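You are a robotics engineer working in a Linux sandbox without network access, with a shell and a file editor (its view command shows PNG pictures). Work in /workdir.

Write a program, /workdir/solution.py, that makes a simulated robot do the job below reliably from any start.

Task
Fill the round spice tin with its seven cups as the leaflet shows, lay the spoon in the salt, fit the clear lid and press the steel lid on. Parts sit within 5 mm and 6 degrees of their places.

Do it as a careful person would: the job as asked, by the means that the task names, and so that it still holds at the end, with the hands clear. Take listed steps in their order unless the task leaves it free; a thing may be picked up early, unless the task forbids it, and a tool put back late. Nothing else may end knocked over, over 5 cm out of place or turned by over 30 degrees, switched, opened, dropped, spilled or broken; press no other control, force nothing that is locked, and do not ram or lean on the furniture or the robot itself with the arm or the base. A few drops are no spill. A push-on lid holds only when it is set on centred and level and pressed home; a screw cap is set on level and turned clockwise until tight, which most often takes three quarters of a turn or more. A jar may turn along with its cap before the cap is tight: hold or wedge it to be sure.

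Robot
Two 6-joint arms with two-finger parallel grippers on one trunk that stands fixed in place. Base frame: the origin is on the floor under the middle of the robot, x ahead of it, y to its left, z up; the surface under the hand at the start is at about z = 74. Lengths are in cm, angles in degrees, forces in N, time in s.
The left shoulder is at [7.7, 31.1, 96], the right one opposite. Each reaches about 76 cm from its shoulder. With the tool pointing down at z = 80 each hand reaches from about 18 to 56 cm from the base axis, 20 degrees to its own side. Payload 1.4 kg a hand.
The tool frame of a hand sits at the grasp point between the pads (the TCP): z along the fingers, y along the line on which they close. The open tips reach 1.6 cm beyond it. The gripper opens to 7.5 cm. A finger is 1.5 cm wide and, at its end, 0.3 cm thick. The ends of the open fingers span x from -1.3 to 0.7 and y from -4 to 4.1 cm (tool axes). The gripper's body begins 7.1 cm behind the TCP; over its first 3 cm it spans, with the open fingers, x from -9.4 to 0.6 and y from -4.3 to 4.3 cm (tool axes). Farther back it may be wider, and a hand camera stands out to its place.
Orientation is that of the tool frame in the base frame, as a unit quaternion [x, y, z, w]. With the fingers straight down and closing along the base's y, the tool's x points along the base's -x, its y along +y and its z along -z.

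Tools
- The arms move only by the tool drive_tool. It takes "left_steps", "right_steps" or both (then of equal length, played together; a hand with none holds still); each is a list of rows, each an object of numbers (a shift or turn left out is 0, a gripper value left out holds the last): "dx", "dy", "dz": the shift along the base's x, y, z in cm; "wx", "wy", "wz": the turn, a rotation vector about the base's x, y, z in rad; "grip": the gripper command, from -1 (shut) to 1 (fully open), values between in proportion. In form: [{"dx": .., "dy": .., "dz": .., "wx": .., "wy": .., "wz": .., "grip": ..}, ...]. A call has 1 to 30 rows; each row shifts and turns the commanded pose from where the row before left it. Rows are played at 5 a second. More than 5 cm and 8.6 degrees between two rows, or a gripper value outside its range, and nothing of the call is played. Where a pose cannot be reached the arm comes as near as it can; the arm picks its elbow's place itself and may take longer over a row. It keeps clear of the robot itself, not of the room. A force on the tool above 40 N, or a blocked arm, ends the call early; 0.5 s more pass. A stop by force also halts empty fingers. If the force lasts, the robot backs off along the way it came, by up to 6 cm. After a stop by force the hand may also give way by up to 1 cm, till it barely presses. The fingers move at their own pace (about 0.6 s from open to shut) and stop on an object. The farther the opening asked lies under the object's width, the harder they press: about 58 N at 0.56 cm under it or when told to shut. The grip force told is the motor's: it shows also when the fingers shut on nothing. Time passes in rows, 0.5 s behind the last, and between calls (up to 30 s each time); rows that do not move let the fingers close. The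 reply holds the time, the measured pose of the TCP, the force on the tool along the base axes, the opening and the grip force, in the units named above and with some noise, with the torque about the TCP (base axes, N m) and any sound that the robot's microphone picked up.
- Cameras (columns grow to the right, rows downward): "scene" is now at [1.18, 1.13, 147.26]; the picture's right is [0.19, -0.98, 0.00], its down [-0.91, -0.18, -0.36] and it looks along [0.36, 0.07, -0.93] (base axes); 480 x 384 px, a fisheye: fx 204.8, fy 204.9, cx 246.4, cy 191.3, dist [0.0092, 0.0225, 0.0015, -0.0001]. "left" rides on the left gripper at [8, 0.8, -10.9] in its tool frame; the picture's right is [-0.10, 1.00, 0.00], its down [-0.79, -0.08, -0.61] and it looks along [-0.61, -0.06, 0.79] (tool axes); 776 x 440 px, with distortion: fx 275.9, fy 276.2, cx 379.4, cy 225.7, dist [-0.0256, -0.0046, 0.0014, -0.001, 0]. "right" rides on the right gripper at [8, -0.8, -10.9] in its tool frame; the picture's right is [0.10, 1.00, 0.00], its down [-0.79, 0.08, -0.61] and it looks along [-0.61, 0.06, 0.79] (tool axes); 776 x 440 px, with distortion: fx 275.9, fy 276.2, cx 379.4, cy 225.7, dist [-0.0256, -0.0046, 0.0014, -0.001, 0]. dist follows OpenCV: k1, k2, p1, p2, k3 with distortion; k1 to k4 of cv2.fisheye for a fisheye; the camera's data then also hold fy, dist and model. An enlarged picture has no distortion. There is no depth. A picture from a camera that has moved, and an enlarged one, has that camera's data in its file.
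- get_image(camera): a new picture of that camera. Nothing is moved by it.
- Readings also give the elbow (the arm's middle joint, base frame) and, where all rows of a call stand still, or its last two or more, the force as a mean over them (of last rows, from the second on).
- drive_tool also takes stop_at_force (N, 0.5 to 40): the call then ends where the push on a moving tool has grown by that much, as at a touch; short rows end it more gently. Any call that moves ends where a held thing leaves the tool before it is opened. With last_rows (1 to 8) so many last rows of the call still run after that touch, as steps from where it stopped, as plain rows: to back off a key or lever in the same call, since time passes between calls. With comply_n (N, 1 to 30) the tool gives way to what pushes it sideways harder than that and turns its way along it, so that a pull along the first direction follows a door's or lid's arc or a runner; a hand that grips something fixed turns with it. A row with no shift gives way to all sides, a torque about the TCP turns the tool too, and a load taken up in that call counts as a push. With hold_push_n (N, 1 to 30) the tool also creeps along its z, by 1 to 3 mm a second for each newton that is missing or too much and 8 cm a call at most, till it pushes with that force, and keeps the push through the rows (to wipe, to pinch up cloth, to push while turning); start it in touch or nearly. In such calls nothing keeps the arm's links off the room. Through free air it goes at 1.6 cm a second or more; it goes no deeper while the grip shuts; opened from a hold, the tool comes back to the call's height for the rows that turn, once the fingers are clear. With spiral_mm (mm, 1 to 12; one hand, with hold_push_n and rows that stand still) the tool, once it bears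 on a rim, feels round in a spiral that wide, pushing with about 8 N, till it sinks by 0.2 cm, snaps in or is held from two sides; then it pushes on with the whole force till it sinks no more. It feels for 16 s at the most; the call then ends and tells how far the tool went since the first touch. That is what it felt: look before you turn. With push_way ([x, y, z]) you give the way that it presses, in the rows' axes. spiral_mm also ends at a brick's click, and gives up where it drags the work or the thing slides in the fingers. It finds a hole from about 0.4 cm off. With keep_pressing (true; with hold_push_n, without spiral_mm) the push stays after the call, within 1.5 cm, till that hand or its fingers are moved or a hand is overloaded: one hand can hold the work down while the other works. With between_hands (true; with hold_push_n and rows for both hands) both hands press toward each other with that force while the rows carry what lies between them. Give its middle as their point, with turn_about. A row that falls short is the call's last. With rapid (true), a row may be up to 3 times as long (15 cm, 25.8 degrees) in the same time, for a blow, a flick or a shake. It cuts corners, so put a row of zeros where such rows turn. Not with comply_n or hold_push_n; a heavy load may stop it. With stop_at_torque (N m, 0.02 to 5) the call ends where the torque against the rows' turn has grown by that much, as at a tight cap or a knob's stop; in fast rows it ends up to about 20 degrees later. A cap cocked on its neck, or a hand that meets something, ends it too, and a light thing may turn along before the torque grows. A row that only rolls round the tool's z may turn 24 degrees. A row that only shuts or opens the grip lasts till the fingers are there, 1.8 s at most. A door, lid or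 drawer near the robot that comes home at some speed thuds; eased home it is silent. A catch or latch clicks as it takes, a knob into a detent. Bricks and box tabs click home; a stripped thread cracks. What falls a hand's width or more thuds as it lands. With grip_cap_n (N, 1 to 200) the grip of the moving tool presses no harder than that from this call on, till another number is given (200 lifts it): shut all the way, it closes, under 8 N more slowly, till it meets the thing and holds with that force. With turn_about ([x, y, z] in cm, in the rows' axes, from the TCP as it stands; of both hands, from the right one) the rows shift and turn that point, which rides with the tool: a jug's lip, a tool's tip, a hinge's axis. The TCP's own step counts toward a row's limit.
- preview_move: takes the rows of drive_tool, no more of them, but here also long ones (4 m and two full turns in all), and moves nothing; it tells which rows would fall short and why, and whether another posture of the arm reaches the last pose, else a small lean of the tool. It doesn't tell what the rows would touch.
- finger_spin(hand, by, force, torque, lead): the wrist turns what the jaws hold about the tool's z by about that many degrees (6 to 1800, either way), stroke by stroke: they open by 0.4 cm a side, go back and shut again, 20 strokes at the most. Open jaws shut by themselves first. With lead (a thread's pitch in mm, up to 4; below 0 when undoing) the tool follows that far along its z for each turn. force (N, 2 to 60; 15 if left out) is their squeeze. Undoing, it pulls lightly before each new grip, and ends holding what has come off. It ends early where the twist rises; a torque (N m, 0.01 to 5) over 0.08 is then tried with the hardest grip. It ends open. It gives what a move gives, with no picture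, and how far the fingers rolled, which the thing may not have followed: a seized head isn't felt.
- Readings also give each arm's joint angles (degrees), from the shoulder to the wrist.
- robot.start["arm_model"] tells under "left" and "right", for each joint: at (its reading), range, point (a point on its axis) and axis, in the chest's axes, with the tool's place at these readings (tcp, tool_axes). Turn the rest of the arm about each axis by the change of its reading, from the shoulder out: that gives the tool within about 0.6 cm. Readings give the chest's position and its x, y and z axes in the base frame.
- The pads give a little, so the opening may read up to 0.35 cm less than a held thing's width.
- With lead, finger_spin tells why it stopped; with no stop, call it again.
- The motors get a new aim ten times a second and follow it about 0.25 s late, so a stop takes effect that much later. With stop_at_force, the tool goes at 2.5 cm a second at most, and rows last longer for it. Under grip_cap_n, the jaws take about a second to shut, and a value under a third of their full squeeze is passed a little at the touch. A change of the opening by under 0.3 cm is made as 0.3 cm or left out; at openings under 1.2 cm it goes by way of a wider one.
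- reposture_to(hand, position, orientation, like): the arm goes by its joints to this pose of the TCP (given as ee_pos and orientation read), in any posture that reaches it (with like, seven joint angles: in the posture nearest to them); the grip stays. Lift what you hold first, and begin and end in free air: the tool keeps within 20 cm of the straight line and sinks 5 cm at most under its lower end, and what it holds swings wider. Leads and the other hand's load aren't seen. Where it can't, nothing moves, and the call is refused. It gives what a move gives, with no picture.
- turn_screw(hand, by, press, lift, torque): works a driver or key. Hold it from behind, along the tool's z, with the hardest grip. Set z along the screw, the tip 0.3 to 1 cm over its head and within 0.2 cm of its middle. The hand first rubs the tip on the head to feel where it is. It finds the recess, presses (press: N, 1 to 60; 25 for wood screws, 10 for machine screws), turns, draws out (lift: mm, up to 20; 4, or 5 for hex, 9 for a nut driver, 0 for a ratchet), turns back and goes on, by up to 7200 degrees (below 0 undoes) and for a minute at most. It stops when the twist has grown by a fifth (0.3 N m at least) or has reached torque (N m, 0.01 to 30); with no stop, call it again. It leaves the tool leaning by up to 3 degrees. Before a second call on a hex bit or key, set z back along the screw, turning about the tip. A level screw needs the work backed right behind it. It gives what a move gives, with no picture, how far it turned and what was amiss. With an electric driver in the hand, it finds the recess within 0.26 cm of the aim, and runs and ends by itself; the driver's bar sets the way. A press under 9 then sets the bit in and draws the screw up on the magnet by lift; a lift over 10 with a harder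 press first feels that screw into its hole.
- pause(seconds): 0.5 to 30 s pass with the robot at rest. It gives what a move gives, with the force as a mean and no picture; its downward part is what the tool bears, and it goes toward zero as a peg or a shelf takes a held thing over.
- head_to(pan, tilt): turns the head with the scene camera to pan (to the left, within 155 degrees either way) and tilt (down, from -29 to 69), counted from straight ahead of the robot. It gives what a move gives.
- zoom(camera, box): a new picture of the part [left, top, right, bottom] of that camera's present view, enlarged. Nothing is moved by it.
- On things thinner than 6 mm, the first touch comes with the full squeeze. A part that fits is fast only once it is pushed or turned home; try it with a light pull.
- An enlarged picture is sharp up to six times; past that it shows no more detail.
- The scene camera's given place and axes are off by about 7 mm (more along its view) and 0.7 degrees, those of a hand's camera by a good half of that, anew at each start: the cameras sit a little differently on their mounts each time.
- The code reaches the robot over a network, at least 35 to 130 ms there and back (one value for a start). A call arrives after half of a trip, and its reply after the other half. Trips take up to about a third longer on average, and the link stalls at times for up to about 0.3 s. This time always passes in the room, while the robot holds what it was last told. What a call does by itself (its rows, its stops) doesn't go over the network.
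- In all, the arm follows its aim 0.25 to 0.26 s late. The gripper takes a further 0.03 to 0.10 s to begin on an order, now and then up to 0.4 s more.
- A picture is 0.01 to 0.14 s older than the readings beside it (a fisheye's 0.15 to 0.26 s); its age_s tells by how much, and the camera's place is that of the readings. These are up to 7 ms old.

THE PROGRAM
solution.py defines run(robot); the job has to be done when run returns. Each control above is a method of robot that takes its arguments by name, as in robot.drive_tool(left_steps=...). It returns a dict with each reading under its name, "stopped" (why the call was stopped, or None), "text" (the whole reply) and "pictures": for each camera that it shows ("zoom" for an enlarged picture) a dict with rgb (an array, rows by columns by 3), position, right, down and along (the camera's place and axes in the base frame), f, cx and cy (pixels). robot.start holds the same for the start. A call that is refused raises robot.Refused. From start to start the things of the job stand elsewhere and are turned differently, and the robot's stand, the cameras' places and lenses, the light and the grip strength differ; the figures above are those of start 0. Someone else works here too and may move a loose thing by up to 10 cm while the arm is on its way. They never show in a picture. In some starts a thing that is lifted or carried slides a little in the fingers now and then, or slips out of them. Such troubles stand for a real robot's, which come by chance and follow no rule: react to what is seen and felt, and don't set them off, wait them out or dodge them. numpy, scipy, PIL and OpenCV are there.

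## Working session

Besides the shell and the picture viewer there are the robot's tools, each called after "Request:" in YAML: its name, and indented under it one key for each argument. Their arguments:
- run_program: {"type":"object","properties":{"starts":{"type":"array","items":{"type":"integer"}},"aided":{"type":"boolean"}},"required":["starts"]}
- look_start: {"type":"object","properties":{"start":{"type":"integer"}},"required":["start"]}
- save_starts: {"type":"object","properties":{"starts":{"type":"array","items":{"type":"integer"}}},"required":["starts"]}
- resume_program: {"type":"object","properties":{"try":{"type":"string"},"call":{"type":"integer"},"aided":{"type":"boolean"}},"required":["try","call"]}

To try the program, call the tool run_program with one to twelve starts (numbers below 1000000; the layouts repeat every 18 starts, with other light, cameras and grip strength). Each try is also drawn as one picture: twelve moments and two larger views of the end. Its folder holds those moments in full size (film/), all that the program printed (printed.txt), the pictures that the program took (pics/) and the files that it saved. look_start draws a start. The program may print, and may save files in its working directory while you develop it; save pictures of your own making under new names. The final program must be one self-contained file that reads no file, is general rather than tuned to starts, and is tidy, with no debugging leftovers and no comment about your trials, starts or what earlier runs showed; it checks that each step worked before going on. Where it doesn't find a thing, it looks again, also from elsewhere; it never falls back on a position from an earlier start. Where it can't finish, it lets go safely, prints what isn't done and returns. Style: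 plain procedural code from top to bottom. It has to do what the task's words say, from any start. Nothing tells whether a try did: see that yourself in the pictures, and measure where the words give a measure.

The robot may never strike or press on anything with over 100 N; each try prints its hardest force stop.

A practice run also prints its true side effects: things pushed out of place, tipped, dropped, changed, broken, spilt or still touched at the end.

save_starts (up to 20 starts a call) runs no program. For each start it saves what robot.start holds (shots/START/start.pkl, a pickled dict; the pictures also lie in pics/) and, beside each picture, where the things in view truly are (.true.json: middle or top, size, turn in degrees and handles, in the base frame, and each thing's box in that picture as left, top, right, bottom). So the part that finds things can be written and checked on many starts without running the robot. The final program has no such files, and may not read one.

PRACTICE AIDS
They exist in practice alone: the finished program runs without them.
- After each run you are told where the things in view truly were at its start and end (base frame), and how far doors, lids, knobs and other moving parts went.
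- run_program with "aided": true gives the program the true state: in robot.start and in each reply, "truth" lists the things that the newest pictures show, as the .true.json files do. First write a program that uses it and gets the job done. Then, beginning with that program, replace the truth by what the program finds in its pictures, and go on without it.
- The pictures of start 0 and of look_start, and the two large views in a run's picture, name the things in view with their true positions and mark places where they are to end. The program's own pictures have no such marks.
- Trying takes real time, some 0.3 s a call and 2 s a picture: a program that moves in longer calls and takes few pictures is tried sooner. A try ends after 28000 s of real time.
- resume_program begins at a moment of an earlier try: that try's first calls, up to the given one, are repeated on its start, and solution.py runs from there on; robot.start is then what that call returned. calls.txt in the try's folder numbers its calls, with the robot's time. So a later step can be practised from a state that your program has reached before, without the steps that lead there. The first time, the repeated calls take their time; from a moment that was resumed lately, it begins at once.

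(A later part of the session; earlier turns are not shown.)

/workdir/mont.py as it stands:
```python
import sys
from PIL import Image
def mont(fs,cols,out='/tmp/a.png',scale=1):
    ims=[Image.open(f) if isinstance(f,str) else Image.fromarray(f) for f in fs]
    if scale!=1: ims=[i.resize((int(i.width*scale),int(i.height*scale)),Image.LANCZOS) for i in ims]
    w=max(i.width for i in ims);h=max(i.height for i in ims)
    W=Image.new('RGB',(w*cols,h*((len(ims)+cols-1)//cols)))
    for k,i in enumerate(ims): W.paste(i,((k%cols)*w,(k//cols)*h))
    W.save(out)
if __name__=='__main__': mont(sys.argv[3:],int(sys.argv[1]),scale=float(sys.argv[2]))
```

```bash
cd /workdir && wc -l src/*.py && cat src/80_lids.py
```

```text
  173 src/10_base.py
  195 src/20_vision.py
   86 src/22_things.py
  151 src/24_motion.py
  230 src/25_survey.py
  112 src/30_hand.py
  129 src/40_plan.py
  192 src/50_handle.py
   95 src/60_cups.py
  130 src/70_spoon.py
  109 src/80_lids.py
   52 src/90_run.py
 1654 total


# ---------------------------------------------------------------- the lids

def lid_place(w, kind):
    """The station where a lid rests in or on the tin."""
    place = w["tin"]["centre"] + LIDS[kind]["home"] * UP
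    return dict(new_station(place, any_heading(np.eye(3)), 2), place=place)


def fit_at_any_depth(view, thing, reach, tilt, least):
    """The thing as the head camera shows it, sought at several depths along the line of sight."""
    guesses = [slid_to(view, thing, thing["centre"][2] + rise) for rise in np.linspace(-reach, reach, int(4 * reach) + 1)]
    best = best_fit(view, guesses, (reach, reach, 0.3, tilt, tilt, 0), 0)
    return best and best_fit(view, [slid_to(view, best, best["centre"][2] + rise) for rise in (-0.5, 0, 0.5)],
                             (0.5, 0.5, 0.3, 2, 2, 0), least)


def locate_lid(w, arm, high):
    """Tie the hand's pose to the head camera's picture of the held lid, which hides the tin from the
    hand's camera; from high up, also see that the tin is still there. Tells whether all was seen."""
    lid, (reach, tilt) = held_thing(arm), (2, 9) if high else (0.5, 3)
    view = scene_view(w, np.r_[around(lid, (reach + 0.5,) * 3 + (0, 0, 0)), around(w["tin"], (1, 1, 1, 0, 0, 0))])
    seen = fit_at_any_depth(view, lid, reach, tilt, 0.55)
    tin = fit_thing(view, w["tin"], (1, 1, 0, 0, 0, 0))
    dbg("lid seen", seen and seen["cover"], "tin", tin["cover"], tin["centre"] - w["tin"]["centre"])  #DBG
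    if not (holding(arm) and seen) or high and (tin["cover"] < 0.25 or apart(tin["centre"], w["tin"]["centre"]) > 0.3):
        return False
    correct(arm, dict(lid, rot=swing(UP, lid["rot"][:, 2])), dict(seen, rot=swing(UP, seen["rot"][:, 2])))
    return True


def press_home(w, arm):
    """Press on the held lid, step by step harder till it snaps or the tin slides, and ease off again.
    The push leans toward the shoulder, since the soft arm bends outward under it."""
    start = arm["pos"]
    way = -unit(UP + 0.2 * unit(level(start - arm["shoulder"])))
    for force in (8, 12, 17, 23, 30):
        push_down(w, arm, force, 14, way)
        dbg("PRESS", force, w["reply"][arm["hand"] + "_ft_force"], held_thing(arm)["centre"] - w["tin"]["centre"])  #DBG
        if w["snapped"] and force > 8 or apart(arm["pos"], start) > 0.8:
            break
    push_down(w, arm, 2, 28, way)
    dbg("PRESS", 2, w["reply"][arm["hand"] + "_ft_force"], held_thing(arm)["centre"] - w["tin"]["centre"])  #DBG
    truth(w)  #DBG


def set_on_rim(w, arm, station):
    """Bring the held steel lid centred and level over the tin, lower it onto the rim and press it home.
    If its skirt catches, draw it toward the side that stands high. Tells whether it went on."""
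    rated = rate(w, [arm["hold"]], station)
    station = dict(station, rot=rated["rots"][0])
    if rated["room"][0] < -0.3 or not (travel(w, arm, *pose_over(arm, station, 6.5)) and sight_held(w, arm)):
        return False
    if not approach(w, arm, station, ((6.5, 0.4), (3.3, 0.08)), lambda height: locate_lid(w, arm, height > 5)):
        return False
    go(w, arm, *pose_over(arm, station, 1.6), 0.08)
    for _ in range(4):
        creep(w, arm, *pose_over(arm, station, -0.1), 0.45)
        if not sight_held(w, arm):
            break
        lid = held_thing(arm)
        dbg("lid down", lid["centre"] - station["place"], np.degrees(lid["rot"][:2, 2]), w["reply"][arm["hand"] + "_ft_force"])  #DBG
        truth(w)  #DBG
        if w["snapped"] or lid["centre"][2] - station["place"][2] + 9 * size(level(lid["rot"][:, 2])) < 0.55:
            press_home(w, arm)
            return True
        station["centre"] = station["centre"] - 0.2 * unit(level(lid["rot"][:, 2]))
    return False


def lid_on_tin(w, kind):
    """The lid as the head camera shows it on the tin, or None."""
    for hand in HANDS:
        park(w, w[hand])
    lid = new_thing(kind, lid_place(w, kind)["place"])
    view = scene_view(w, around(lid, (4, 4, 3, 0, 0, 0)))
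    lid = (best_fit(view, [lid], (0.6, 0.6, 0.3, 2, 2, 0), 0.6)
           or fit_at_any_depth(view, dict(lid, centre=lid["centre"] + UP), 2.5, 12, 0.5))
    dbg("ON TIN", *([lid["cover"], lid["centre"] - lid_place(w, kind)["place"], tilt_of(lid), has_knob(view, lid, kind)] if lid else []))  #DBG
    return lid if lid and has_knob(view, lid, kind) else None


def lid_holds(kind):
    return [new_hold(kind, hand, KNOB_WIDTH, pitch, grip_point(pitch, 0.7, 1.1), at=LIDS[kind]["knob"] * UP,
                     odd=pitch / 200) for hand in HANDS for pitch in range(0, 45, 5)]


def fit_lid(w, kind, put, *how):
    """Take a lid by its knob and put it on, till it is seen to lie centred and level; the steel lid
    must also have been heard to snap home."""
    lid, w["snapped"] = None, False
    for _ in range(5):
        if not lid and not survey(w, find_lid, kind):
            return False
        lid = lid or w[kind]
        move = plan_move(w, lid_holds(kind), new_station(lid["centre"], any_heading(lid["rot"]), 3), lid_place(w, kind), [])
        show_move(w, {"clear lid": "clear inner lid", "steel lid": "spice tin lid"}[kind], move)  #DBG
        if take(w, move, lid, 45):
            deliver(w, move, [], put, *how)
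        else:
            let_go(w, w[move["hold"]["hand"]], move["start"])
        lid = lid_on_tin(w, kind)
        if kind == "steel lid":
            if w["snapped"]:
                return bool(lid) and tilt_of(lid) < 2.5
        elif lid and size(lid["centre"] - lid_place(w, kind)["place"]) < 0.6 and tilt_of(lid) < 2:
            return True
    return False
```

```bash
cd /workdir && cat src/90_run.py && cat lg.sh sv.sh && grep -n "HELD UP\|FALLBACK" runs/030_start67/log.txt | head -20
```

```text
# ---------------------------------------------------------------- the job

def truth(w):  #DBG
    T = {t["name"]: t for t in w["reply"].get("truth", [])}  #DBG
    w.setdefault("T", {}).update(T)  #DBG
    if w.get("now") in T and "round spice tin" in w["T"]:  #DBG
        t, tin = T[w["now"]], w["T"]["round spice tin"]  #DBG
        dbg("   truth", np.array(t["centre"]) - tin["centre"] + w["tin"]["centre"] + ({"little spice spoon": 0.45, "clear inner lid": -0.65, "spice tin lid": -0.25}.get(w["now"], 2) - 3.4) * UP - (1.15 * heading(t["yaw"]) if "spoon" in w["now"] else 0), t["tilt"], t["yaw"], "tin", tin["centre"])  #DBG
def show_move(w, name, move):  #DBG
    w["now"], h = name, move["hold"]  #DBG
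    dbg("====", name, h["hand"], "pitch %.0f yaw %.0f w %.1f" % (np.degrees(np.arcsin(-h["rot"][0, 2])), yaw_of(h["rot"].T), h["width"]), h["centre"], "room %.2f" % move["room"], move["start"]["centre"], "%.0f" % bearing(move["start"]["rot"][:, 0]), "->", move["end"]["centre"], "%.0f" % bearing(move["end"]["rot"][:, 0]), "TIN" if in_tin(w, move["end"]["centre"]) else "STOP")  #DBG
def new_world(robot):
    """All that the program knows: both arms, the cameras and the things as last seen."""
    w = {"robot": robot, "lens": dict(robot.start["pictures"]), "head": None, "cups": {}, "spoon": None,
         "failed": [], "no spoon": [], "slides": dict.fromkeys(CUPS, 0), "snapped": False}
    WW["w"] = w  #DBG
    for hand in HANDS:
        w[hand] = read_arm(robot.start["arm_model"][hand], np.array(robot.start["chest position"]))
    note(w, robot.start)
    for hand, other in zip(HANDS, HANDS[::-1]):
        arm, picture = w[hand], w["lens"][hand]
        eye = (picture["position"] - arm["pos"]) @ arm["rot"]
        arm.update(hand=hand, other=other, offset=ZERO, tilt=np.eye(3), offsets=[ZERO], slack=np.zeros(6), parked=False, loaded=False,
                   fingers=[], eye=eye, eye_as_read=eye, axes=camera_axes(picture) @ arm["rot"])
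    return w


def clear_hands(w):
    """Set down what a hand still holds where it took it from, and take both hands out of the way."""
    for hand in HANDS:
        arm = w[hand]
        if arm["loaded"]:
            set_on_ground(w, arm, arm["source"])
            let_go(w, arm, arm["source"])
        park(w, arm)


def run(robot):
    w = new_world(robot)
    steps = [("the cups in the tin", fill_tin),
             ("the spoon in the salt", lay_spoon),
             ("the clear lid fitted", lambda w: fit_lid(w, "clear lid", set_in_tin, ((6.5, 0.2), (3.3, 0.1)))),
             ("the steel lid pressed on", lambda w: fit_lid(w, "steel lid", set_on_rim))]
    try:
        while steps and steps[0][1](w):
            steps.pop(0)
    except robot.Refused as refusal:
        print("The robot refused a call:", refusal)
    clear_hands(w)
    print("Not done: " + ", ".join(name for name, _ in steps) if steps else "Done.")
#!/bin/bash
# lg.sh RUN FROM-REGEX [N]
grep -vE "creep| go |gap " runs/$1/log.txt | awk -v p="$2" '$0~p{f=1} f' | sed -E 's/ tin \[[^]]*\]$//; s/ +/ /g' | cut -c1-${4:-170} | head -${3:-60}
#!/bin/bash
grep -E "====|FELT|SURVEY|room now|down |HELD|FALLB|AGAIN|NOT SEEN|STOPPED|HEARD|study|flat|in salt|ON TIN|Error" runs/$1/log.txt | sed -E 's/ +/ /g; s/\[ /[/g; s/ \]/]/g; s/ yaw 0 w 5.4 \[[^]]*\]//; s/ est .*//' | awk '/SURVEY \[/{n=split($0,a,/ [a-z][a-z][a-z] /); if(n>4 && !all){ $0=a[1] " ..." substr($0,length($0)-42)}} {print}' all=${3:-0} | cut -c1-${4:-200} | tail -n ${2:-20}
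1119:1377.6 v228 HELD UP 1.11
1124:1379.8 v229 HELD UP 1.10
1129:1381.9 v230 HELD UP 1.16
1134:1384.1 v231 HELD UP 1.08
1168:1421.3 v238 HELD UP 1.37
1173:1423.5 v239 HELD UP 1.24
1178:1425.6 v240 HELD UP 1.22
1183:1427.8 v241 HELD UP 1.24
1192:1437.5 v243 FALLBACK
```

```bash
cd /workdir && sed -n 1080,1290p runs/030_start67/log.txt | grep -vE " go |gap " | sed -E 's/ +/ /g' | cut -c1-190
```

```text
1341.4 v222 creep [-0.06 0.01 -0.15] [0.3 0. 0.3]
1342.6 v222 creep [ 0.08 -0.06 0.08] [ 1. -0.5 0.6]
1343.7 v222 creep [0.09 0.1 0.04] [-0.5 0. 1.1]
1343.7 v223 fix [-0.02 0.13 -0.03] [0.16 0.18 0. ] cover 0.81
1343.7 v223 stage 3.50 0.08 est [ 52.51 -31.19 79.09]
1344.9 v223 creep [ 0.01 -0.03 0.19] [ 1.3 -0.6 0.1]
1345.9 v223 creep [-0.07 -0.01 -0.02] [0.5 0.1 1.3]
1345.9 v224 fix [-0.03 0.02 0.01] [-0.06 -0. 0. ] cover 0.74
1345.9 v224 stage 1.60 0.10 est [ 52.7 -31.21 77.29]
1347.0 v224 creep [ 0.1 -0.03 0.13] [0.1 0. 1.4]
1348.0 v224 creep [ 0.04 -0.02 0.04] [0.4 0.8 0.5]
1349.0 v224 creep [-0.01 0. 0.08] [-0.1 0.5 1.4]
1352.5 v224 creep [ 0.05 -0.01 0.43] [-0.9 -0.6 -3.1]
1353.4 v224 creep [ 0.59 -0.02 0.37] [ 0.3 -0.5 -2.2]
1354.4 v224 creep [ 0.01 0.16 -0.23] [ 1.4 0.5 -1.7]
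1355.5 v224 creep [ 0.12 -0.03 0.1 ] [-0.4 0.1 -2.5]
1356.7 v224 creep [-0.19 0.02 -0.18] [-1.8 1. -2.4]
1357.6 v224 creep [-0.08 0. -0.02] [ 1.8 0.8 -1.3]
1357.6 v225 held [-0.04 -0. -0.11] [-0.17 -0.18 0. ] cover 0.78 2.08
1361.2 v226 held [-0.02 -0.01 0.03] [-0.16 -1.84 0. ] cover 0.83 2.08
1362.5 v226 creep [-0.09 0.07 -0.08] [-2.6 -1.2 -2.4]
1362.5 v227 lid seen 0.73 tin 0.45 [ 0.02 -0.05 0. ]
1362.5 v227 fix [-0.17 0.07 0.26] [0.97 1.27 0. ] cover 0.83
1362.5 v227 stage 6.50 0.15 est [ 52.32 -10.83 88.09]
1365.3 v227 creep [0. 0.18 0.05] [ 0.7 -0.3 -2.2]
1366.5 v227 creep [ 0.09 -0.05 0.06] [-4.2 -2.3 -1.8]
1367.7 v227 creep [-0.1 0.11 0.01] [ 0.5 1.5 -0.6]
1367.7 v228 lid seen 0.76 tin 0.41 [-0.07 -0.08 0. ]
1367.7 v228 fix [-0.11 0.03 0.09] [ 0.01 -0.2 0. ] cover 0.83
1367.7 v228 stage 3.30 0.09 est [ 52.39 -10.91 84.63]
1374.3 v228 creep [-0.23 -0.02 -0.09] [-4.8 -2. -1.9]
1375.3 v228 creep [-0.21 -0.15 -0.57] [ 3.3 0.8 -0.2]
1376.4 v228 creep [-0.24 -0.12 -0.74] [4.6 1.5 4.1]
1377.6 v228 creep [-0.26 -0.11 -1.07] [3. 0.4 7.3]
1377.6 v228 HELD UP 1.11
1377.6 v229 held [ 0.42 -0.01 -0.23] [ 0.98 1.39 -0. ] cover 0.67 2.08
1377.6 v229 lid down [-0.1 -0.06 1.07] [ 0.56 -1.11] [3.0, 0.4, 7.3]
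1378.8 v229 creep [ 0.03 0.04 -0.35] [ 3.1 -1.8 9.3]
1379.8 v229 creep [ 0.04 0.07 -0.7 ] [ 1.4 -2.3 11.1]
1379.8 v229 HELD UP 1.10
1379.8 v230 held [0.01 0.02 0.01] [ 1.23 0.87 -0. ] cover 0.70 2.08
1379.8 v230 lid down [-0.09 -0. 0.95] [ 1.31 -1.2 ] [1.4, -2.3, 11.1]
1381.0 v230 creep [ 0.05 0.02 -0.49] [-0.5 -1.8 9.5]
1381.9 v230 creep [-0.01 0.12 -0.78] [-2.4 -4.2 13. ]
1381.9 v230 HELD UP 1.16
1381.9 v231 held [0.01 0.02 0.01] [ 1.44 0.39 -0. ] cover 0.71 2.08
1381.9 v231 lid down [-0.08 0.08 1. ] [ 0.26 -0.96] [-2.4, -4.2, 13.0]
1383.1 v231 creep [-0.1 0.04 -0.35] [-2.1 -3.4 12.6]
1384.1 v231 creep [-0.25 0.12 -0.63] [-2.1 -4.3 16.6]
1384.1 v231 HELD UP 1.08
1384.1 v232 held [0.09 0.05 0.06] [2.38 1.88 0. ] cover 0.64 2.08
1384.1 v232 lid down [0.07 0.21 0.78] [ 1.96 -1.01] [-2.1, -4.3, 16.6]
1385.5 v232 creep [ 0.06 -0.02 0.54] [-5.7 -5.4 7.9]
1386.7 v232 creep [0.05 0. 1.17] [-7. -5.3 5. ]
1387.8 v232 creep [ 0.72 -0.04 1.95] [-5.8 -3.1 -0.3]
1389.2 v232 creep [ 0.43 -0.07 1.75] [-1.4 0. -2.6]
1390.5 v232 creep [-0.17 -0.17 -0.26] [-0.1 0.1 -3.2]
1394.3 v233 TIN AGAIN [0.03 0.01 0. ]
1400.1 v234 held [-0.06 -0. 0.02] [-0.55 -0.97 0. ] cover 0.61 2.08
1401.3 v234 creep [ 0.09 0.01 -0.04] [-3.6 -2.6 -2. ]
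1401.3 v235 lid seen 0.77 tin 0.46 [ 0.02 -0.05 0. ]
1401.3 v235 fix [ 0.63 -0.02 -0.2 ] [-0.52 0.72 0. ] cover 0.61
1401.3 v235 stage 6.50 0.57 est [ 52.97 -10.84 87.6 ]
1403.9 v236 lid seen 0.76 tin 0.44 [ 0.02 -0.06 -0. ]
1403.9 v236 fix [ 0.13 -0.09 -0.23] [-0.27 -0.37 -0. ] cover 0.61
1403.9 v236 stage 6.50 0.22 est [ 52.62 -10.91 87.49]
1407.9 v236 creep [-0.07 -0.12 -0.18] [ 0.4 0.4 -1.2]
1409.0 v236 creep [0.05 0.06 0.26] [-10.9 -4.5 -3.1]
1410.0 v236 creep [ 0.03 -0.1 -0.05] [ 0.3 0.3 -1. ]
1410.0 v237 lid seen 0.75 tin 0.38 [-0.08 -0.02 0. ]
1410.0 v237 fix [-0.32 0.2 0.33] [ 0.46 0.21 -0. ] cover 0.61
1410.0 v237 stage 3.30 0.47 est [ 52.08 -10.51 84.93]
1412.8 v238 lid seen 0.76 tin 0.39 [-0.07 -0.04 0. ]
1412.8 v238 fix [-0.08 0.09 0.03] [0.06 0.05 0. ] cover 0.61
1412.8 v238 stage 3.30 0.07 est [ 52.39 -10.76 84.52]
1419.4 v238 creep [ 0.03 -0.05 -0.13] [-0.3 0.6 0.4]
1420.3 v238 creep [-0.16 0.02 -0.28] [ 1.5 1.8 -1. ]
1421.3 v238 creep [-0.13 -0.15 -0.58] [2.7 0.8 2.8]
1421.3 v238 HELD UP 1.37
1421.3 v239 held [ 0.01 0. -0.01] [ 0.22 0.34 -0. ] cover 0.71 2.08
1421.3 v239 lid down [0.35 0.12 1.24] [-0.07 -0.47] [2.7, 0.8, 2.8]
1422.5 v239 creep [ 0.04 -0.06 -0.25] [ 1.3 -0.5 5.4]
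1423.5 v239 creep [-0.02 -0.03 -0.56] [-3.3 -2.2 3.3]
1423.5 v239 HELD UP 1.24
1423.5 v240 held [0.01 0.02 0.01] [0.58 0.67 0. ] cover 0.70 2.08
1423.5 v240 lid down [0.28 0.2 1.1 ] [ 0.45 -0.63] [-3.3, -2.2, 3.3]
1424.7 v240 creep [-0.04 0.03 -0.43] [ 1.2 -0.4 6.2]
1425.6 v240 creep [-0.16 0.06 -0.78] [ 1.5 -2.2 8.7]
1425.6 v240 HELD UP 1.22
1425.6 v241 held [0.02 0.02 0.01] [1.12 0.92 0. ] cover 0.69 2.08
1425.6 v241 lid down [0.3 0.25 1.02] [ 0.64 -0.64] [1.5, -2.2, 8.7]
1426.8 v241 creep [-0.08 0.01 -0.48] [ 0.9 -1.4 8.4]
1427.8 v241 creep [-0.29 0.07 -0.76] [ 0. -1.7 10.7]
1427.8 v241 HELD UP 1.24
1427.8 v242 held [0.2 0. 0. ] [ 1.04 -0.45 -0. ] cover 0.57 2.11
1427.8 v242 lid down [0.19 0.25 0.97] [-1.01 -1.23] [0.0, -1.7, 10.7]
1429.1 v242 creep [ 0.04 -0.07 0.51] [ 0.8 -2.5 6. ]
1430.3 v242 creep [0.25 0.06 1.05] [-4.3 -3.1 1. ]
1431.4 v242 creep [0.74 0.08 0.97] [ 6.2 2.4 -1.7]
1432.6 v242 creep [ 0.24 -0. 0.77] [ 0.7 0.6 -2.6]
1433.8 v242 creep [ 0.02 -0.01 0.2 ] [ 2.3 0.6 -2.2]
1437.5 v243 TIN AGAIN [0.04 0.01 0. ]
1437.5 v243 FALLBACK
1446.2 v243 ground [-0.03 0.26 -0.02] time: 1446.2|left_ee_pos: [15.13, 50.3, 97.85]|left_orientation: [-0.571, 0.821, 0.004, 0.004]|left_ft_force: [0.2, 0.1, 0.4]|left_mean force: [0.08, 0.
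1450.0 v243 creep [-0.4 -0.45 0.3 ] [ 4.6 0. -0.4]
1450.9 v243 creep [ 0.12 -0.08 0.23] [ 0.7 -0.4 -1.6]
1451.9 v243 creep [-0.02 -0.08 -0.06] [ 4.9 0.5 -1.8]
1453.0 v243 creep [-0.04 0.03 0.05] [ 0.1 -1.3 -0.4]
1454.2 v243 creep [-0.05 0.03 -0.16] [-0.1 -0.1 -1.5]
1455.3 v243 creep [-0.05 -0.06 0.04] [-0.2 -0.1 -1.9]
1456.5 v243 creep [-0.18 0.03 -0.17] [ 2.1 0.1 -0.8]
1457.6 v243 creep [ 0. -0.02 -0.11] [ 0. -0.2 -0.6]
1465.2 v244 ON TIN 0.62 [-0.17 0.02 -0.15] 1.08 False
1465.2 v245 ==== spice tin lid right pitch 20 yaw 0 w 2.0 [0.22 0. 2.21] room 0.60 [ 53. -30.64 75.89] 0 -> [ 52.52 -10.8 81.25] 20 TIN
1473.6 v246 fix [-0.37 0.29 0.25] [ 1.55 0.85 -0. ] cover 0.88
1477.7 v246 creep [-0.02 -0.23 -0.03] [ 2.4 -1. 0.3]
1478.9 v246 creep [ 0.16 -0.04 0.13] [-1.1 0.4 0.3]
1480.0 v246 creep [ 0.05 -0.12 -0.04] [-0.1 1. 0.2]
1480.0 v247 fix [-0.01 0.21 0.01] [0.02 0.07 0. ] cover 0.80
1480.0 v247 stage 3.50 0.32 est [ 53. -30.32 79.4 ]
1482.4 v247 creep [ 0.18 -0.06 0.25] [-0.4 0.1 1.1]
1483.3 v247 creep [-0.01 0.04 0.13] [ 0.9 -0.3 -0.1]
1483.3 v248 fix [-0.01 -0.08 -0.03] [-0.02 0.02 0. ] cover 0.77
1483.3 v248 stage 1.60 0.16 est [ 53.03 -30.77 77.31]
1484.5 v248 creep [0. 0.16 0.02] [0. 1. 2.1]
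1485.5 v248 creep [ 0.1 -0.23 0.21] [-1.9 0. 0.3]
1486.5 v248 creep [0. 0.07 0.16] [0.3 0.2 1.2]
1489.8 v248 creep [0.18 0.04 0.38] [ 1.8 0.6 -2.6]
1490.7 v248 creep [ 0.43 -0.11 0.35] [-0.1 -0.9 -2.4]
1491.7 v248 creep [ 0.03 -0.04 -0.09] [ 0.8 0.2 -3. ]
1492.8 v248 creep [ 0.12 -0.02 0.18] [-0.3 -0.1 -2.8]
1494.0 v248 creep [-0.04 0.03 -0.08] [-0.7 0.1 -3.1]
1495.1 v248 creep [-0.03 0.03 -0.18] [ 0.2 0.5 -2.2]
1495.1 v249 held [ 0.03 0. -0.05] [-0.13 -0.5 -0. ] cover 0.79 2.08
1498.6 v250 held [ 0.02 -0. 0.02] [-0.11 -0.21 0. ] cover 0.76 2.08
1499.8 v250 creep [ 0.08 0.02 -0.1 ] [-0.8 -0.7 -1.7]
1499.8 v251 lid seen 0.75 tin 0.45 [-0.01 -0.06 0. ]
1499.8 v251 fix [-0.09 -0.03 0.35] [ 0.87 1.48 -0. ] cover 0.76
1499.8 v251 stage 6.50 0.24 est [ 52.34 -10.86 88.2 ]
1502.8 v251 creep [-0.09 0.11 -0.03] [ 2.6 1.9 -1. ]
1504.0 v251 creep [0.08 0.09 0.02] [ 2.3 0.6 -1.4]
1505.1 v251 creep [-0.07 -0.19 -0.19] [-0.6 -0.5 -0.7]
1505.1 v252 lid seen 0.76 tin 0.42 [-0.03 -0.03 0. ]
1505.1 v252 fix [ 0.01 -0.07 0. ] [ 0.18 -0.37 -0. ] cover 0.76
1505.1 v252 stage 3.30 0.16 est [ 52.62 -10.67 84.74]
1508.0 v253 lid seen 0.75 tin 0.40 [-0.09 -0.07 0. ]
1508.0 v253 fix [-0.23 0.11 0.21] [0.11 0.22 0. ] cover 0.76
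1508.0 v253 stage 3.30 0.19 est [ 52.35 -10.75 84.76]
1511.9 v254 lid seen 0.76 tin 0.38 [-0.08 -0.08 -0. ]
1511.9 v254 fix [ 0.09 -0.08 -0.08] [-0.12 -0.23 0. ] cover 0.76
1511.9 v254 stage 3.30 0.15 est [ 52.6 -10.93 84.38]
1515.7 v255 lid seen 0.76 tin 0.41 [-0.09 -0.05 -0. ]
1515.7 v255 fix [-0.03 0.07 -0.02] [0.06 0.02 0. ] cover 0.76
1515.7 v255 stage 3.30 0.12 est [ 52.51 -10.69 84.69]
1527.2 v255 creep [ 0.25 -0.02 0.22] [ 2.2 0.2 -0.1]
1528.2 v255 creep [ 0.21 -0.02 0.07] [5.1 1.9 0.7]
1529.1 v255 creep [ 0.25 -0.01 0.01] [-4.1 -1.6 -1.4]
1530.1 v255 creep [ 0.23 0.09 -0.16] [-0.1 0.4 0.9]
1531.0 v255 creep [ 0.25 -0.07 -0.47] [-4.9 -1.7 2.4]
1531.0 v256 held [-0.02 0. -0.01] [ 0.11 -0.17 0. ] cover 0.89 2.08
1531.0 v256 lid down [-0.19 0.06 0.37] [ 0.44 -0.18] [-4.9, -1.7, 2.4]
1534.7 v256 HEARD snap
1534.7 v256 PRESS 8 [0.3, -0.2, 7.8] [-0.31 0.06 0.65]
1538.0 v256 PRESS 12 [-3.6, -2.8, 11.6] [-0.27 0.05 0.58]
1544.2 v256 PRESS 2 [-6.4, -2.2, 5.0] [-0.28 0.06 0.66]
1547.1 v256 creep [-0.07 -0.03 0.16] [-3.2 -1.4 -0.6]
1548.0 v256 creep [-0.06 0. 0.16] [-2.2 -0.5 -0.4]
1549.0 v256 creep [0.21 0.07 0.49] [3.8 0.2 0.4]
1549.9 v256 creep [0.08 0.07 0.06] [ 0.3 -0.9 -1. ]
1550.9 v256 creep [ 0.02 -0.04 -0.1 ] [-0.4 -0.4 -0.6]
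1560.6 v257 ON TIN 0.90 [-0.32 0.1 0.27] 0.78 True
1560.6 v257 END mem 379 cpu 190.37
```

```bash
cd /workdir && cat src/50_handle.py src/24_motion.py
```

```text
# ---------------------------------------------------------------- taking and setting down

def pose_over(arm, station, height):
    return tool_pose(arm["hold"], station["centre"] + height * UP, station["rot"])


def settle(w, arm, station, height, within, look):
    """Look and set the hand right till it is at this height over a station. Gives up where that does
    no good, as when the hand pushes the thing that it steers by."""
    for looks in range(4):
        if not look(height):
            return False
        off = off_by(arm, *pose_over(arm, station, height))
        dbg("stage", height, off, "est", held_thing(arm)["centre"])  #DBG
        truth(w)  #DBG
        if off < 1.4 * within:
            break
        if looks and off > 0.35 + 2 * within or not go(w, arm, *pose_over(arm, station, height), within):
            return False
    return True


def approach(w, arm, station, stages, look):
    """Come down to a station in stages (height, accuracy), settling at each."""
    for height, within in stages:
        pos, rot = pose_over(arm, station, height)
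        above = pos + UP * max(pose_of(arm)[0][2] - pos[2], 0)
        if not (go(w, arm, above, rot, 2 * within) and creep(w, arm, pos, rot, 0.7 + height / 5)
                and settle(w, arm, station, height, within, look)):
            return False
    return True


def looks_down_on(arm, thing):
    """Whether the hand's camera is high enough not to see a thing's top edge-on."""
    pos, rot = pose_of(arm)
    return (pos + rot @ arm["eye"])[2] > thing["centre"][2] + 2.5


def locate_nearby(w, arm, thing):
    """Tie the hand's pose anew to a thing that it has come close to, as long as the camera can."""
    return not looks_down_on(arm, thing) or locate(w, arm, thing, 0.8, 4) or locate(w, arm, thing, 2.0, 8)


def look_into_tin(w, arm, rot):
    """Bring the hand over the tin, where its camera sees the whole rim, and find the tin."""
    if not travel(w, arm, w["tin"]["centre"] - rot[:, 2] * 7.5 / -rot[2, 2], rot):
        return False
    if not locate(w, arm, tin_and_cups(w, arm), 3.5, 8):
        return False
    arm["offsets"].append(arm["offset"])
    return True


def lies_inside(w, thing):
    return in_tin(w, thing["centre"]) and thing["centre"][2] < w["tin"]["centre"][2] - 0.5


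def feel_ground(w, arm, thing):
    """A small thing's picture tells its distance poorly. Touch the ground beside it with the open
    fingers, and set the hand's pose right along the line of sight."""
    pos, rot = pose_of(arm)
    sight = unit(thing["centre"] - pos - rot @ arm["eye"])
    push_down(w, arm, 2, 16)
    pos, rot = pose_of(arm)
    tips = pos + finger_points(arm["gap"]) @ rot.T
    error = min(((tips[:, 2] - TABLE_Z - BOARD_H * (beyond_board(w, tips) < edge)).min() for edge in (-0.4, 0.4)), key=abs)
    dbg("FELT", error, (sight * sight[2] + 0.1 * UP) / (sight[2] ** 2 + 0.1), w["reply"][arm["hand"] + "_ft_force"])  #DBG
    if abs(error) < 1.3:
        arm["offset"] = arm["offset"] - error * (sight * sight[2] + 0.1 * UP) / (sight[2] ** 2 + 0.1)
    rise(w, arm, 1.0, 0.5)


def reach_for(w, move, thing):
    """Bring the open fingers to either side of a thing. Tells whether they got there."""
    station, arm, inside = move["start"], w[move["hold"]["hand"]], lies_inside(w, thing)
    arm["hold"] = move["hold"]
    pos, rot = pose_over(arm, station, 0)
    park(w, w[arm["other"]])
    if not (look_into_tin(w, arm, rot) if inside else travel(w, arm, pos + 7 * UP, rot)):
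        return False
    if len(arm["fingers"]) < 4 and arm["gap"] > OPEN - 0.3:
        sight_fingers(w, arm)
    if not (inside or locate(w, arm, thing, 3.5, 9)):
        return False
    set_gap(w, arm, arm["hold"]["width"] + station["spare"])
    if not approach(w, arm, station, ((4.4, 0.1), (1.7, 0.1)) if inside else ((3.5, 0.3), (1.6, 0.12)),
                    lambda height: locate_nearby(w, arm, tin_and_cups(w, arm) if inside else thing)):
        return False
    if station.get("by_touch"):
        feel_ground(w, arm, thing)
        go(w, arm, pos + 0.6 * UP, rot, 0.08)
    arm["offsets"].append(arm["offset"])
    creep(w, arm, pos, rot)
    miss = (pos - pose_of(arm)[0]) @ rot
    arm["hold"] = dict(arm["hold"], centre=arm["hold"]["centre"] + miss * [1, 0, 1])
    return size(miss) < 0.6


def take(w, move, thing, force):
    """Grip a thing and lift it clear. Tells whether the hand holds it."""
    arm, inside = w[move["hold"]["hand"]], lies_inside(w, thing)
    w["failed"].append((move["hold"], thing["centre"]))
    if not reach_for(w, move, thing):
        return False
    set_gap(w, arm, 0, force)
    arm.update(loaded=True, source=move["start"])
    truth(w)  #DBG
    if not (holding(arm) and rise(w, arm, 1.4) and rise(w, arm, 6 if inside else 3, 1.5)):
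        return False
    truth(w)  #DBG
    w["failed"] = []
    if not inside:
        forget_sightings(arm)
    return sight_held(w, arm)


def let_go(w, arm, station):
    """Open the fingers and draw the hand straight up."""
    if arm["loaded"]:
        arm["loaded"] = False
        set_gap(w, arm, arm["hold"]["width"] + station["spare"])
    truth(w)  #DBG
    if arm["pos"][2] < HIGH - 4:
        rise(w, arm, 1.4)
        rise(w, arm, HIGH - 3.5 - arm["pos"][2], 1.5)
    truth(w)  #DBG


def set_in_tin(w, arm, station, stages, lead=ZERO):
    """Lower the held thing to just above its place in the tin, or as near as the fingers find room.
    It comes down from a point that lies lead beside the place. Tells whether it got there."""
    def look(height):
        return locate_nearby(w, arm, tin_and_cups(w, arm)) and (height < stages[-1][0] + 0.1 or sight_held(w, arm))

    if not (look_into_tin(w, arm, pose_over(arm, station, 0)[1]) and sight_held(w, arm)):
        return False
    short, rated = max(((short, rate(w, [arm["hold"]], dict(station, centre=station["place"] + short * UP)))
                        for short in np.arange(0.15, 1.4, 0.1)),
                       key=lambda option: min(option[1]["room"][0], 0.25) - 0.1 * option[0])
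    station = dict(station, centre=station["place"], rot=rated["rots"][0])
    dbg("room now", rated["room"][0], "short", short, bearing(station["rot"][:, 0]))  #DBG
    if rated["room"][0] < -0.3 or not approach(w, arm, dict(station, centre=station["place"] + lead), stages, look):
        return False
    pos, rot = pose_over(arm, station, short)
    if creep(w, arm, pos, rot, 0.5):
        settle(w, arm, station, short, 0.08, look)
    dbg("down", pose_of(arm)[0] - pos, "est", held_thing(arm)["centre"])  #DBG
    truth(w)  #DBG
    return pose_of(arm)[0][2] - pos[2] < 0.7


def set_on_ground(w, arm, station):
    """Stand the held thing at a free spot, feeling for the ground."""
    forget_sightings(arm)
    if travel(w, arm, *pose_over(arm, station, 2.2)) and holding(arm):
        push_down(w, arm, 2, 16)
    dbg("ground", pose_of(arm)[0] - pose_over(arm, station, 0)[0], w["reply"]["text"][:200].replace("\n", "|"))  #DBG
    truth(w)  #DBG


def find_tin_again(w, arm):
    """Carry the load aside and look for the tin, which may have been moved. Tells how far it went."""
    before, side = w["tin"]["centre"], np.sign(arm["shoulder"][1])
    inside = [cup for cup in w["cups"].values() if in_tin(w, cup["centre"])]
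    aside, rot = before + [-8, 30 * side, 10], pose_of(arm)[1]
    rise(w, arm, max(HIGH - 2 - arm["pos"][2], 0.1))
    travel(w, arm, aside, spin(bearing(aside - arm["shoulder"]) - yaw_of(rot)) @ rot)
    survey(w)
    for cup in inside:
        cup["centre"] = cup["centre"] + w["tin"]["centre"] - before
    dbg("TIN AGAIN", w["tin"]["centre"] - before)  #DBG
    return w["tin"]["centre"] - before


def deliver(w, move, stops, put, *how):
    """Set the held thing down where the move ends; if that fails twice, on a free spot. Then let go."""
    arm, end = w[move["hold"]["hand"]], move["end"]
    for _ in range(2 * ("place" in end)):
        if put(w, arm, end, *how) or not holding(arm):
            return let_go(w, arm, end)
        shift = find_tin_again(w, arm)
        end = dict(end, centre=end["centre"] + shift, place=end["place"] + shift)
    if "place" in end:
        dbg("FALLBACK")  #DBG
        end = max((rate(w, [arm["hold"]], stop) for stop in stops or [move["start"]]),
                  key=lambda stop: stop["room"][0] + apart(stop["centre"], w["tin"]["centre"]) / 50)
        end["rot"] = end["rots"][0]
    set_on_ground(w, arm, end)
    let_go(w, arm, end)


# ---------------------------------------------------------------- moving

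def listen(w, reply):
    """Keep whether the steel lid was last heard to snap home or to pop off."""
    heard = reply.get("text", "").partition("heard:")[2]
    if "snap" in heard or "pop" in heard:
        w["snapped"] = heard.rfind("snap") > heard.rfind("pop")
    if heard: dbg("HEARD", heard[:60])  #DBG
    return reply


def note(w, reply):
    """Keep what a reply tells of both hands."""
    for hand in HANDS:
        w[hand].update(pos=np.array(reply[hand + "_ee_pos"]), gap=reply[hand + "_finger_gap"],
                       rot=Rotation.from_quat(reply[hand + "_orientation"]).as_matrix())
    w["reply"] = reply  #DBG
    return listen(w, reply)


def play_rows(w, arm, rows, **options):
    reply = note(w, w["robot"].drive_tool(**{arm["hand"] + "_steps": rows}, **options))
    if reply["stopped"]: dbg("STOPPED", reply["stopped"], reply[arm["hand"] + "_ft_force"])  #DBG
    return not reply["stopped"]


def pose_of(arm):
    """Where the tool truly is: its reading, set right by what a camera last saw."""
    return arm["pos"] + arm["offset"], arm["tilt"] @ arm["rot"]


def as_read(arm, pos, rot):
    return pos - arm["offset"], arm["tilt"].T @ rot


def usual_offset(arm):
    return np.median(arm["offsets"], 0)


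def forget_sightings(arm):
    """Go back to the usual error of the arm's readings, as before a move to another place."""
    arm.update(offset=usual_offset(arm), tilt=np.eye(3))


def drive(w, arm, path, step=2.5):
    """Lead the tool through poses as they would be read. Each joint is sent on by the slack that
    it must take up first. Tells whether the tool got through."""
    rows, pos, rot = [], arm["pos"], arm["rot"]
    joints, slack = inverse(arm, pos, rot)[0], arm["slack"]
    for next_pos, next_rot in path:
        last, joints = joints, inverse(arm, next_pos, next_rot)[0]
        slack = np.clip(slack + 4 * (joints - last), -SLACK, SLACK)
        plain, sent = forward(arm, joints), forward(arm, joints + slack - arm["slack"])
        next_pos, next_rot = next_pos + sent[0] - plain[0], sent[1] @ plain[1].T @ next_rot
        move = np.r_[next_pos - pos, turn_vector(next_rot @ rot.T)]
        count = int(max(size(move[:3]) / step, size(move[3:]) / 0.12)) + 1
        rows += [dict(zip(("dx", "dy", "dz", "wx", "wy", "wz"), (move / count).tolist()))] * count
        pos, rot = next_pos, next_rot
    rows.append(STILL)
    done = all(play_rows(w, arm, rows[i:i + 30]) for i in range(0, len(rows), 30))
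    arm["slack"] = np.clip(slack + joints - inverse(arm, arm["pos"], arm["rot"])[0], -SLACK, SLACK)
    arm["parked"] = False
    return done


def off_by(arm, pos, rot):
    """How far the tool is from a pose; height counts for less, and a degree for 0.08 cm."""
    now_pos, now_rot = pose_of(arm)
    return max(size((pos - now_pos) * [1, 1, 0.4]), 0.08 * np.degrees(size(turn_vector(rot @ now_rot.T))))


def go(w, arm, pos, rot, within):
    """Go to a pose in free air, and make up for what the soft joints leave short."""
    for _ in range(5):
        if off_by(arm, pos, rot) < within:
            break
        if not drive(w, arm, [as_read(arm, pos, rot)]):
            return False
    dbg("go", _, pos - pose_of(arm)[0], "%.2f" % off_by(arm, pos, rot))  #DBG
    return True


def creep(w, arm, pos, rot, step=0.7):
    """Go straight to a pose in short steps, each set right by the readings. Ends where it is held up."""
    start = pose_of(arm)[0]
    count, way, short = int(size(pos - start) / step) + 1, unit(pos - start), 0.0
    for k in range(1, count + 1):
        aim, was_short = start + (pos - start) * k / count, short
        if not drive(w, arm, [as_read(arm, aim, rot)], step=1.0):
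            return False
        short = (aim - pose_of(arm)[0]) @ way
        dbg("  creep", aim - pose_of(arm)[0], np.array(w["reply"][arm["hand"] + "_ft_force"]))  #DBG
        if way[2] < 0 and was_short > 0.2 and short > max(0.45, was_short + 0.5 * size(pos - start) / count):
            dbg("HELD UP", size(pos - pose_of(arm)[0]))  #DBG
            return False
    return True


def rise(w, arm, by, step=0.7):
    pos, rot = pose_of(arm)
    return creep(w, arm, pos + by * UP, rot, step)


def push_down(w, arm, force, rows, way=-UP):
    """Let the tool sink till it pushes with this force."""
    return play_rows(w, arm, [STILL] * rows, hold_push_n=force, push_way=way.tolist())


def within_reach(arm, pos, rot):
    """The position, drawn toward the shoulder as far as the arm needs to reach it with ease."""
    options = pos - np.arange(0, 12, 0.25)[:, None] * unit(level(pos - arm["shoulder"]))
    return options[np.argmax(inverse(arm, options, rot)[1] > 4)]


def yaw_of(rot):
    return bearing(rot[:, 1]) - 90


def travel(w, arm, pos, rot):
    """Rise clear of everything, swing round the shoulder and come down to a pose."""
    pos, rot = as_read(arm, pos, rot)
    ends, leans = [], []
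    for p, r in ((arm["pos"], arm["rot"]), (pos, rot)):
        out = level(p - arm["shoulder"])
        ends.append([bearing(out), size(out), max(p[2], HIGH), wrap(yaw_of(r) - bearing(out))])
        leans.append(spin(-yaw_of(r)) @ r)
    first, change, lean = np.array(ends[0]), np.diff(ends, axis=0)[0], turn_vector(leans[1] @ leans[0].T)
    count = int(max(abs(change[0]) / 3, abs(change[1]) / 2.3, abs(change[0] + change[3]) / 6.5, size(lean) / 0.1)) + 1
    path = []
    for part in np.linspace(0, 1, count + 1):
        way, out, z, yaw = first + part * change
        r = spin(way + yaw) @ turn(part * lean) @ leans[0]
        path.append((within_reach(arm, level(arm["shoulder"]) + out * heading(way) + z * UP, r), r))
    return drive(w, arm, path + [(within_reach(arm, pos, rot), rot)], step=3.0)


def set_gap(w, arm, gap, force=20):
    play_rows(w, arm, [{"grip": float(np.clip(2 * gap / OPEN - 1, -1, 1))}] + [STILL] * 4, grip_cap_n=force)
    dbg("gap", gap, arm["gap"], w["reply"][arm["hand"] + "_gripper_force"], w["reply"][arm["hand"] + "_ft_force"])  #DBG


def park(w, arm):
    """Take an empty hand out of the head camera's view."""
    if not arm["parked"] and not arm["loaded"]:
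        side = np.sign(arm["shoulder"][1])
        forget_sightings(arm)
        travel(w, arm, np.array([14, 52 * side, 97]), tool_turn(70 * side, 0))
        set_gap(w, arm, OPEN)
        arm["parked"] = True
```

```bash
cd /workdir && cat show.py && python3 show.py 030_start67 3 226 227 228 229 232 238 239 255 256
```

```text
import sys,pickle,cv2,numpy as np,glob
from mont import mont
def load(run):
    V=pickle.load(open(glob.glob(f'runs/{run}')[-1]+'/views.pkl','rb'))
    for v in V: v['rgb']=cv2.imdecode(v['jpg'],1)
    return V
def draw(v,label='',marks=True,W=640,H=480):
    im=(255*(v['rgb']/255.)**0.7).astype(np.uint8); k=min(W/im.shape[1],H/im.shape[0])
    im=cv2.resize(im,None,fx=k,fy=k,interpolation=cv2.INTER_AREA if k<1 else cv2.INTER_CUBIC)
    if marks:
      for px,good in v.get('marks',[]):
        for p,g in zip(px+v['middle'],good):
            if np.abs(p).max()<5000: cv2.circle(im,tuple(np.round((p+.5)*k-.5).astype(int)),1,(0,255,0) if g else (255,0,255),-1)
    cv2.putText(im,label,(4,16),0,0.6,(255,255,0),2)
    return im
if __name__=='__main__':
    V=load(sys.argv[1]); cols=int(sys.argv[2]); W=1560//cols
    ids=[]
    for a in sys.argv[3:]:
        if a=='n': continue
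        ids+=list(range(int(a.split('-')[0]),int(a.split('-')[-1])+1))
    mont([draw(V[i-1],f'v{i}','n' not in sys.argv,W,int(W*.7)) for i in ids if i<=len(V)],cols)
```

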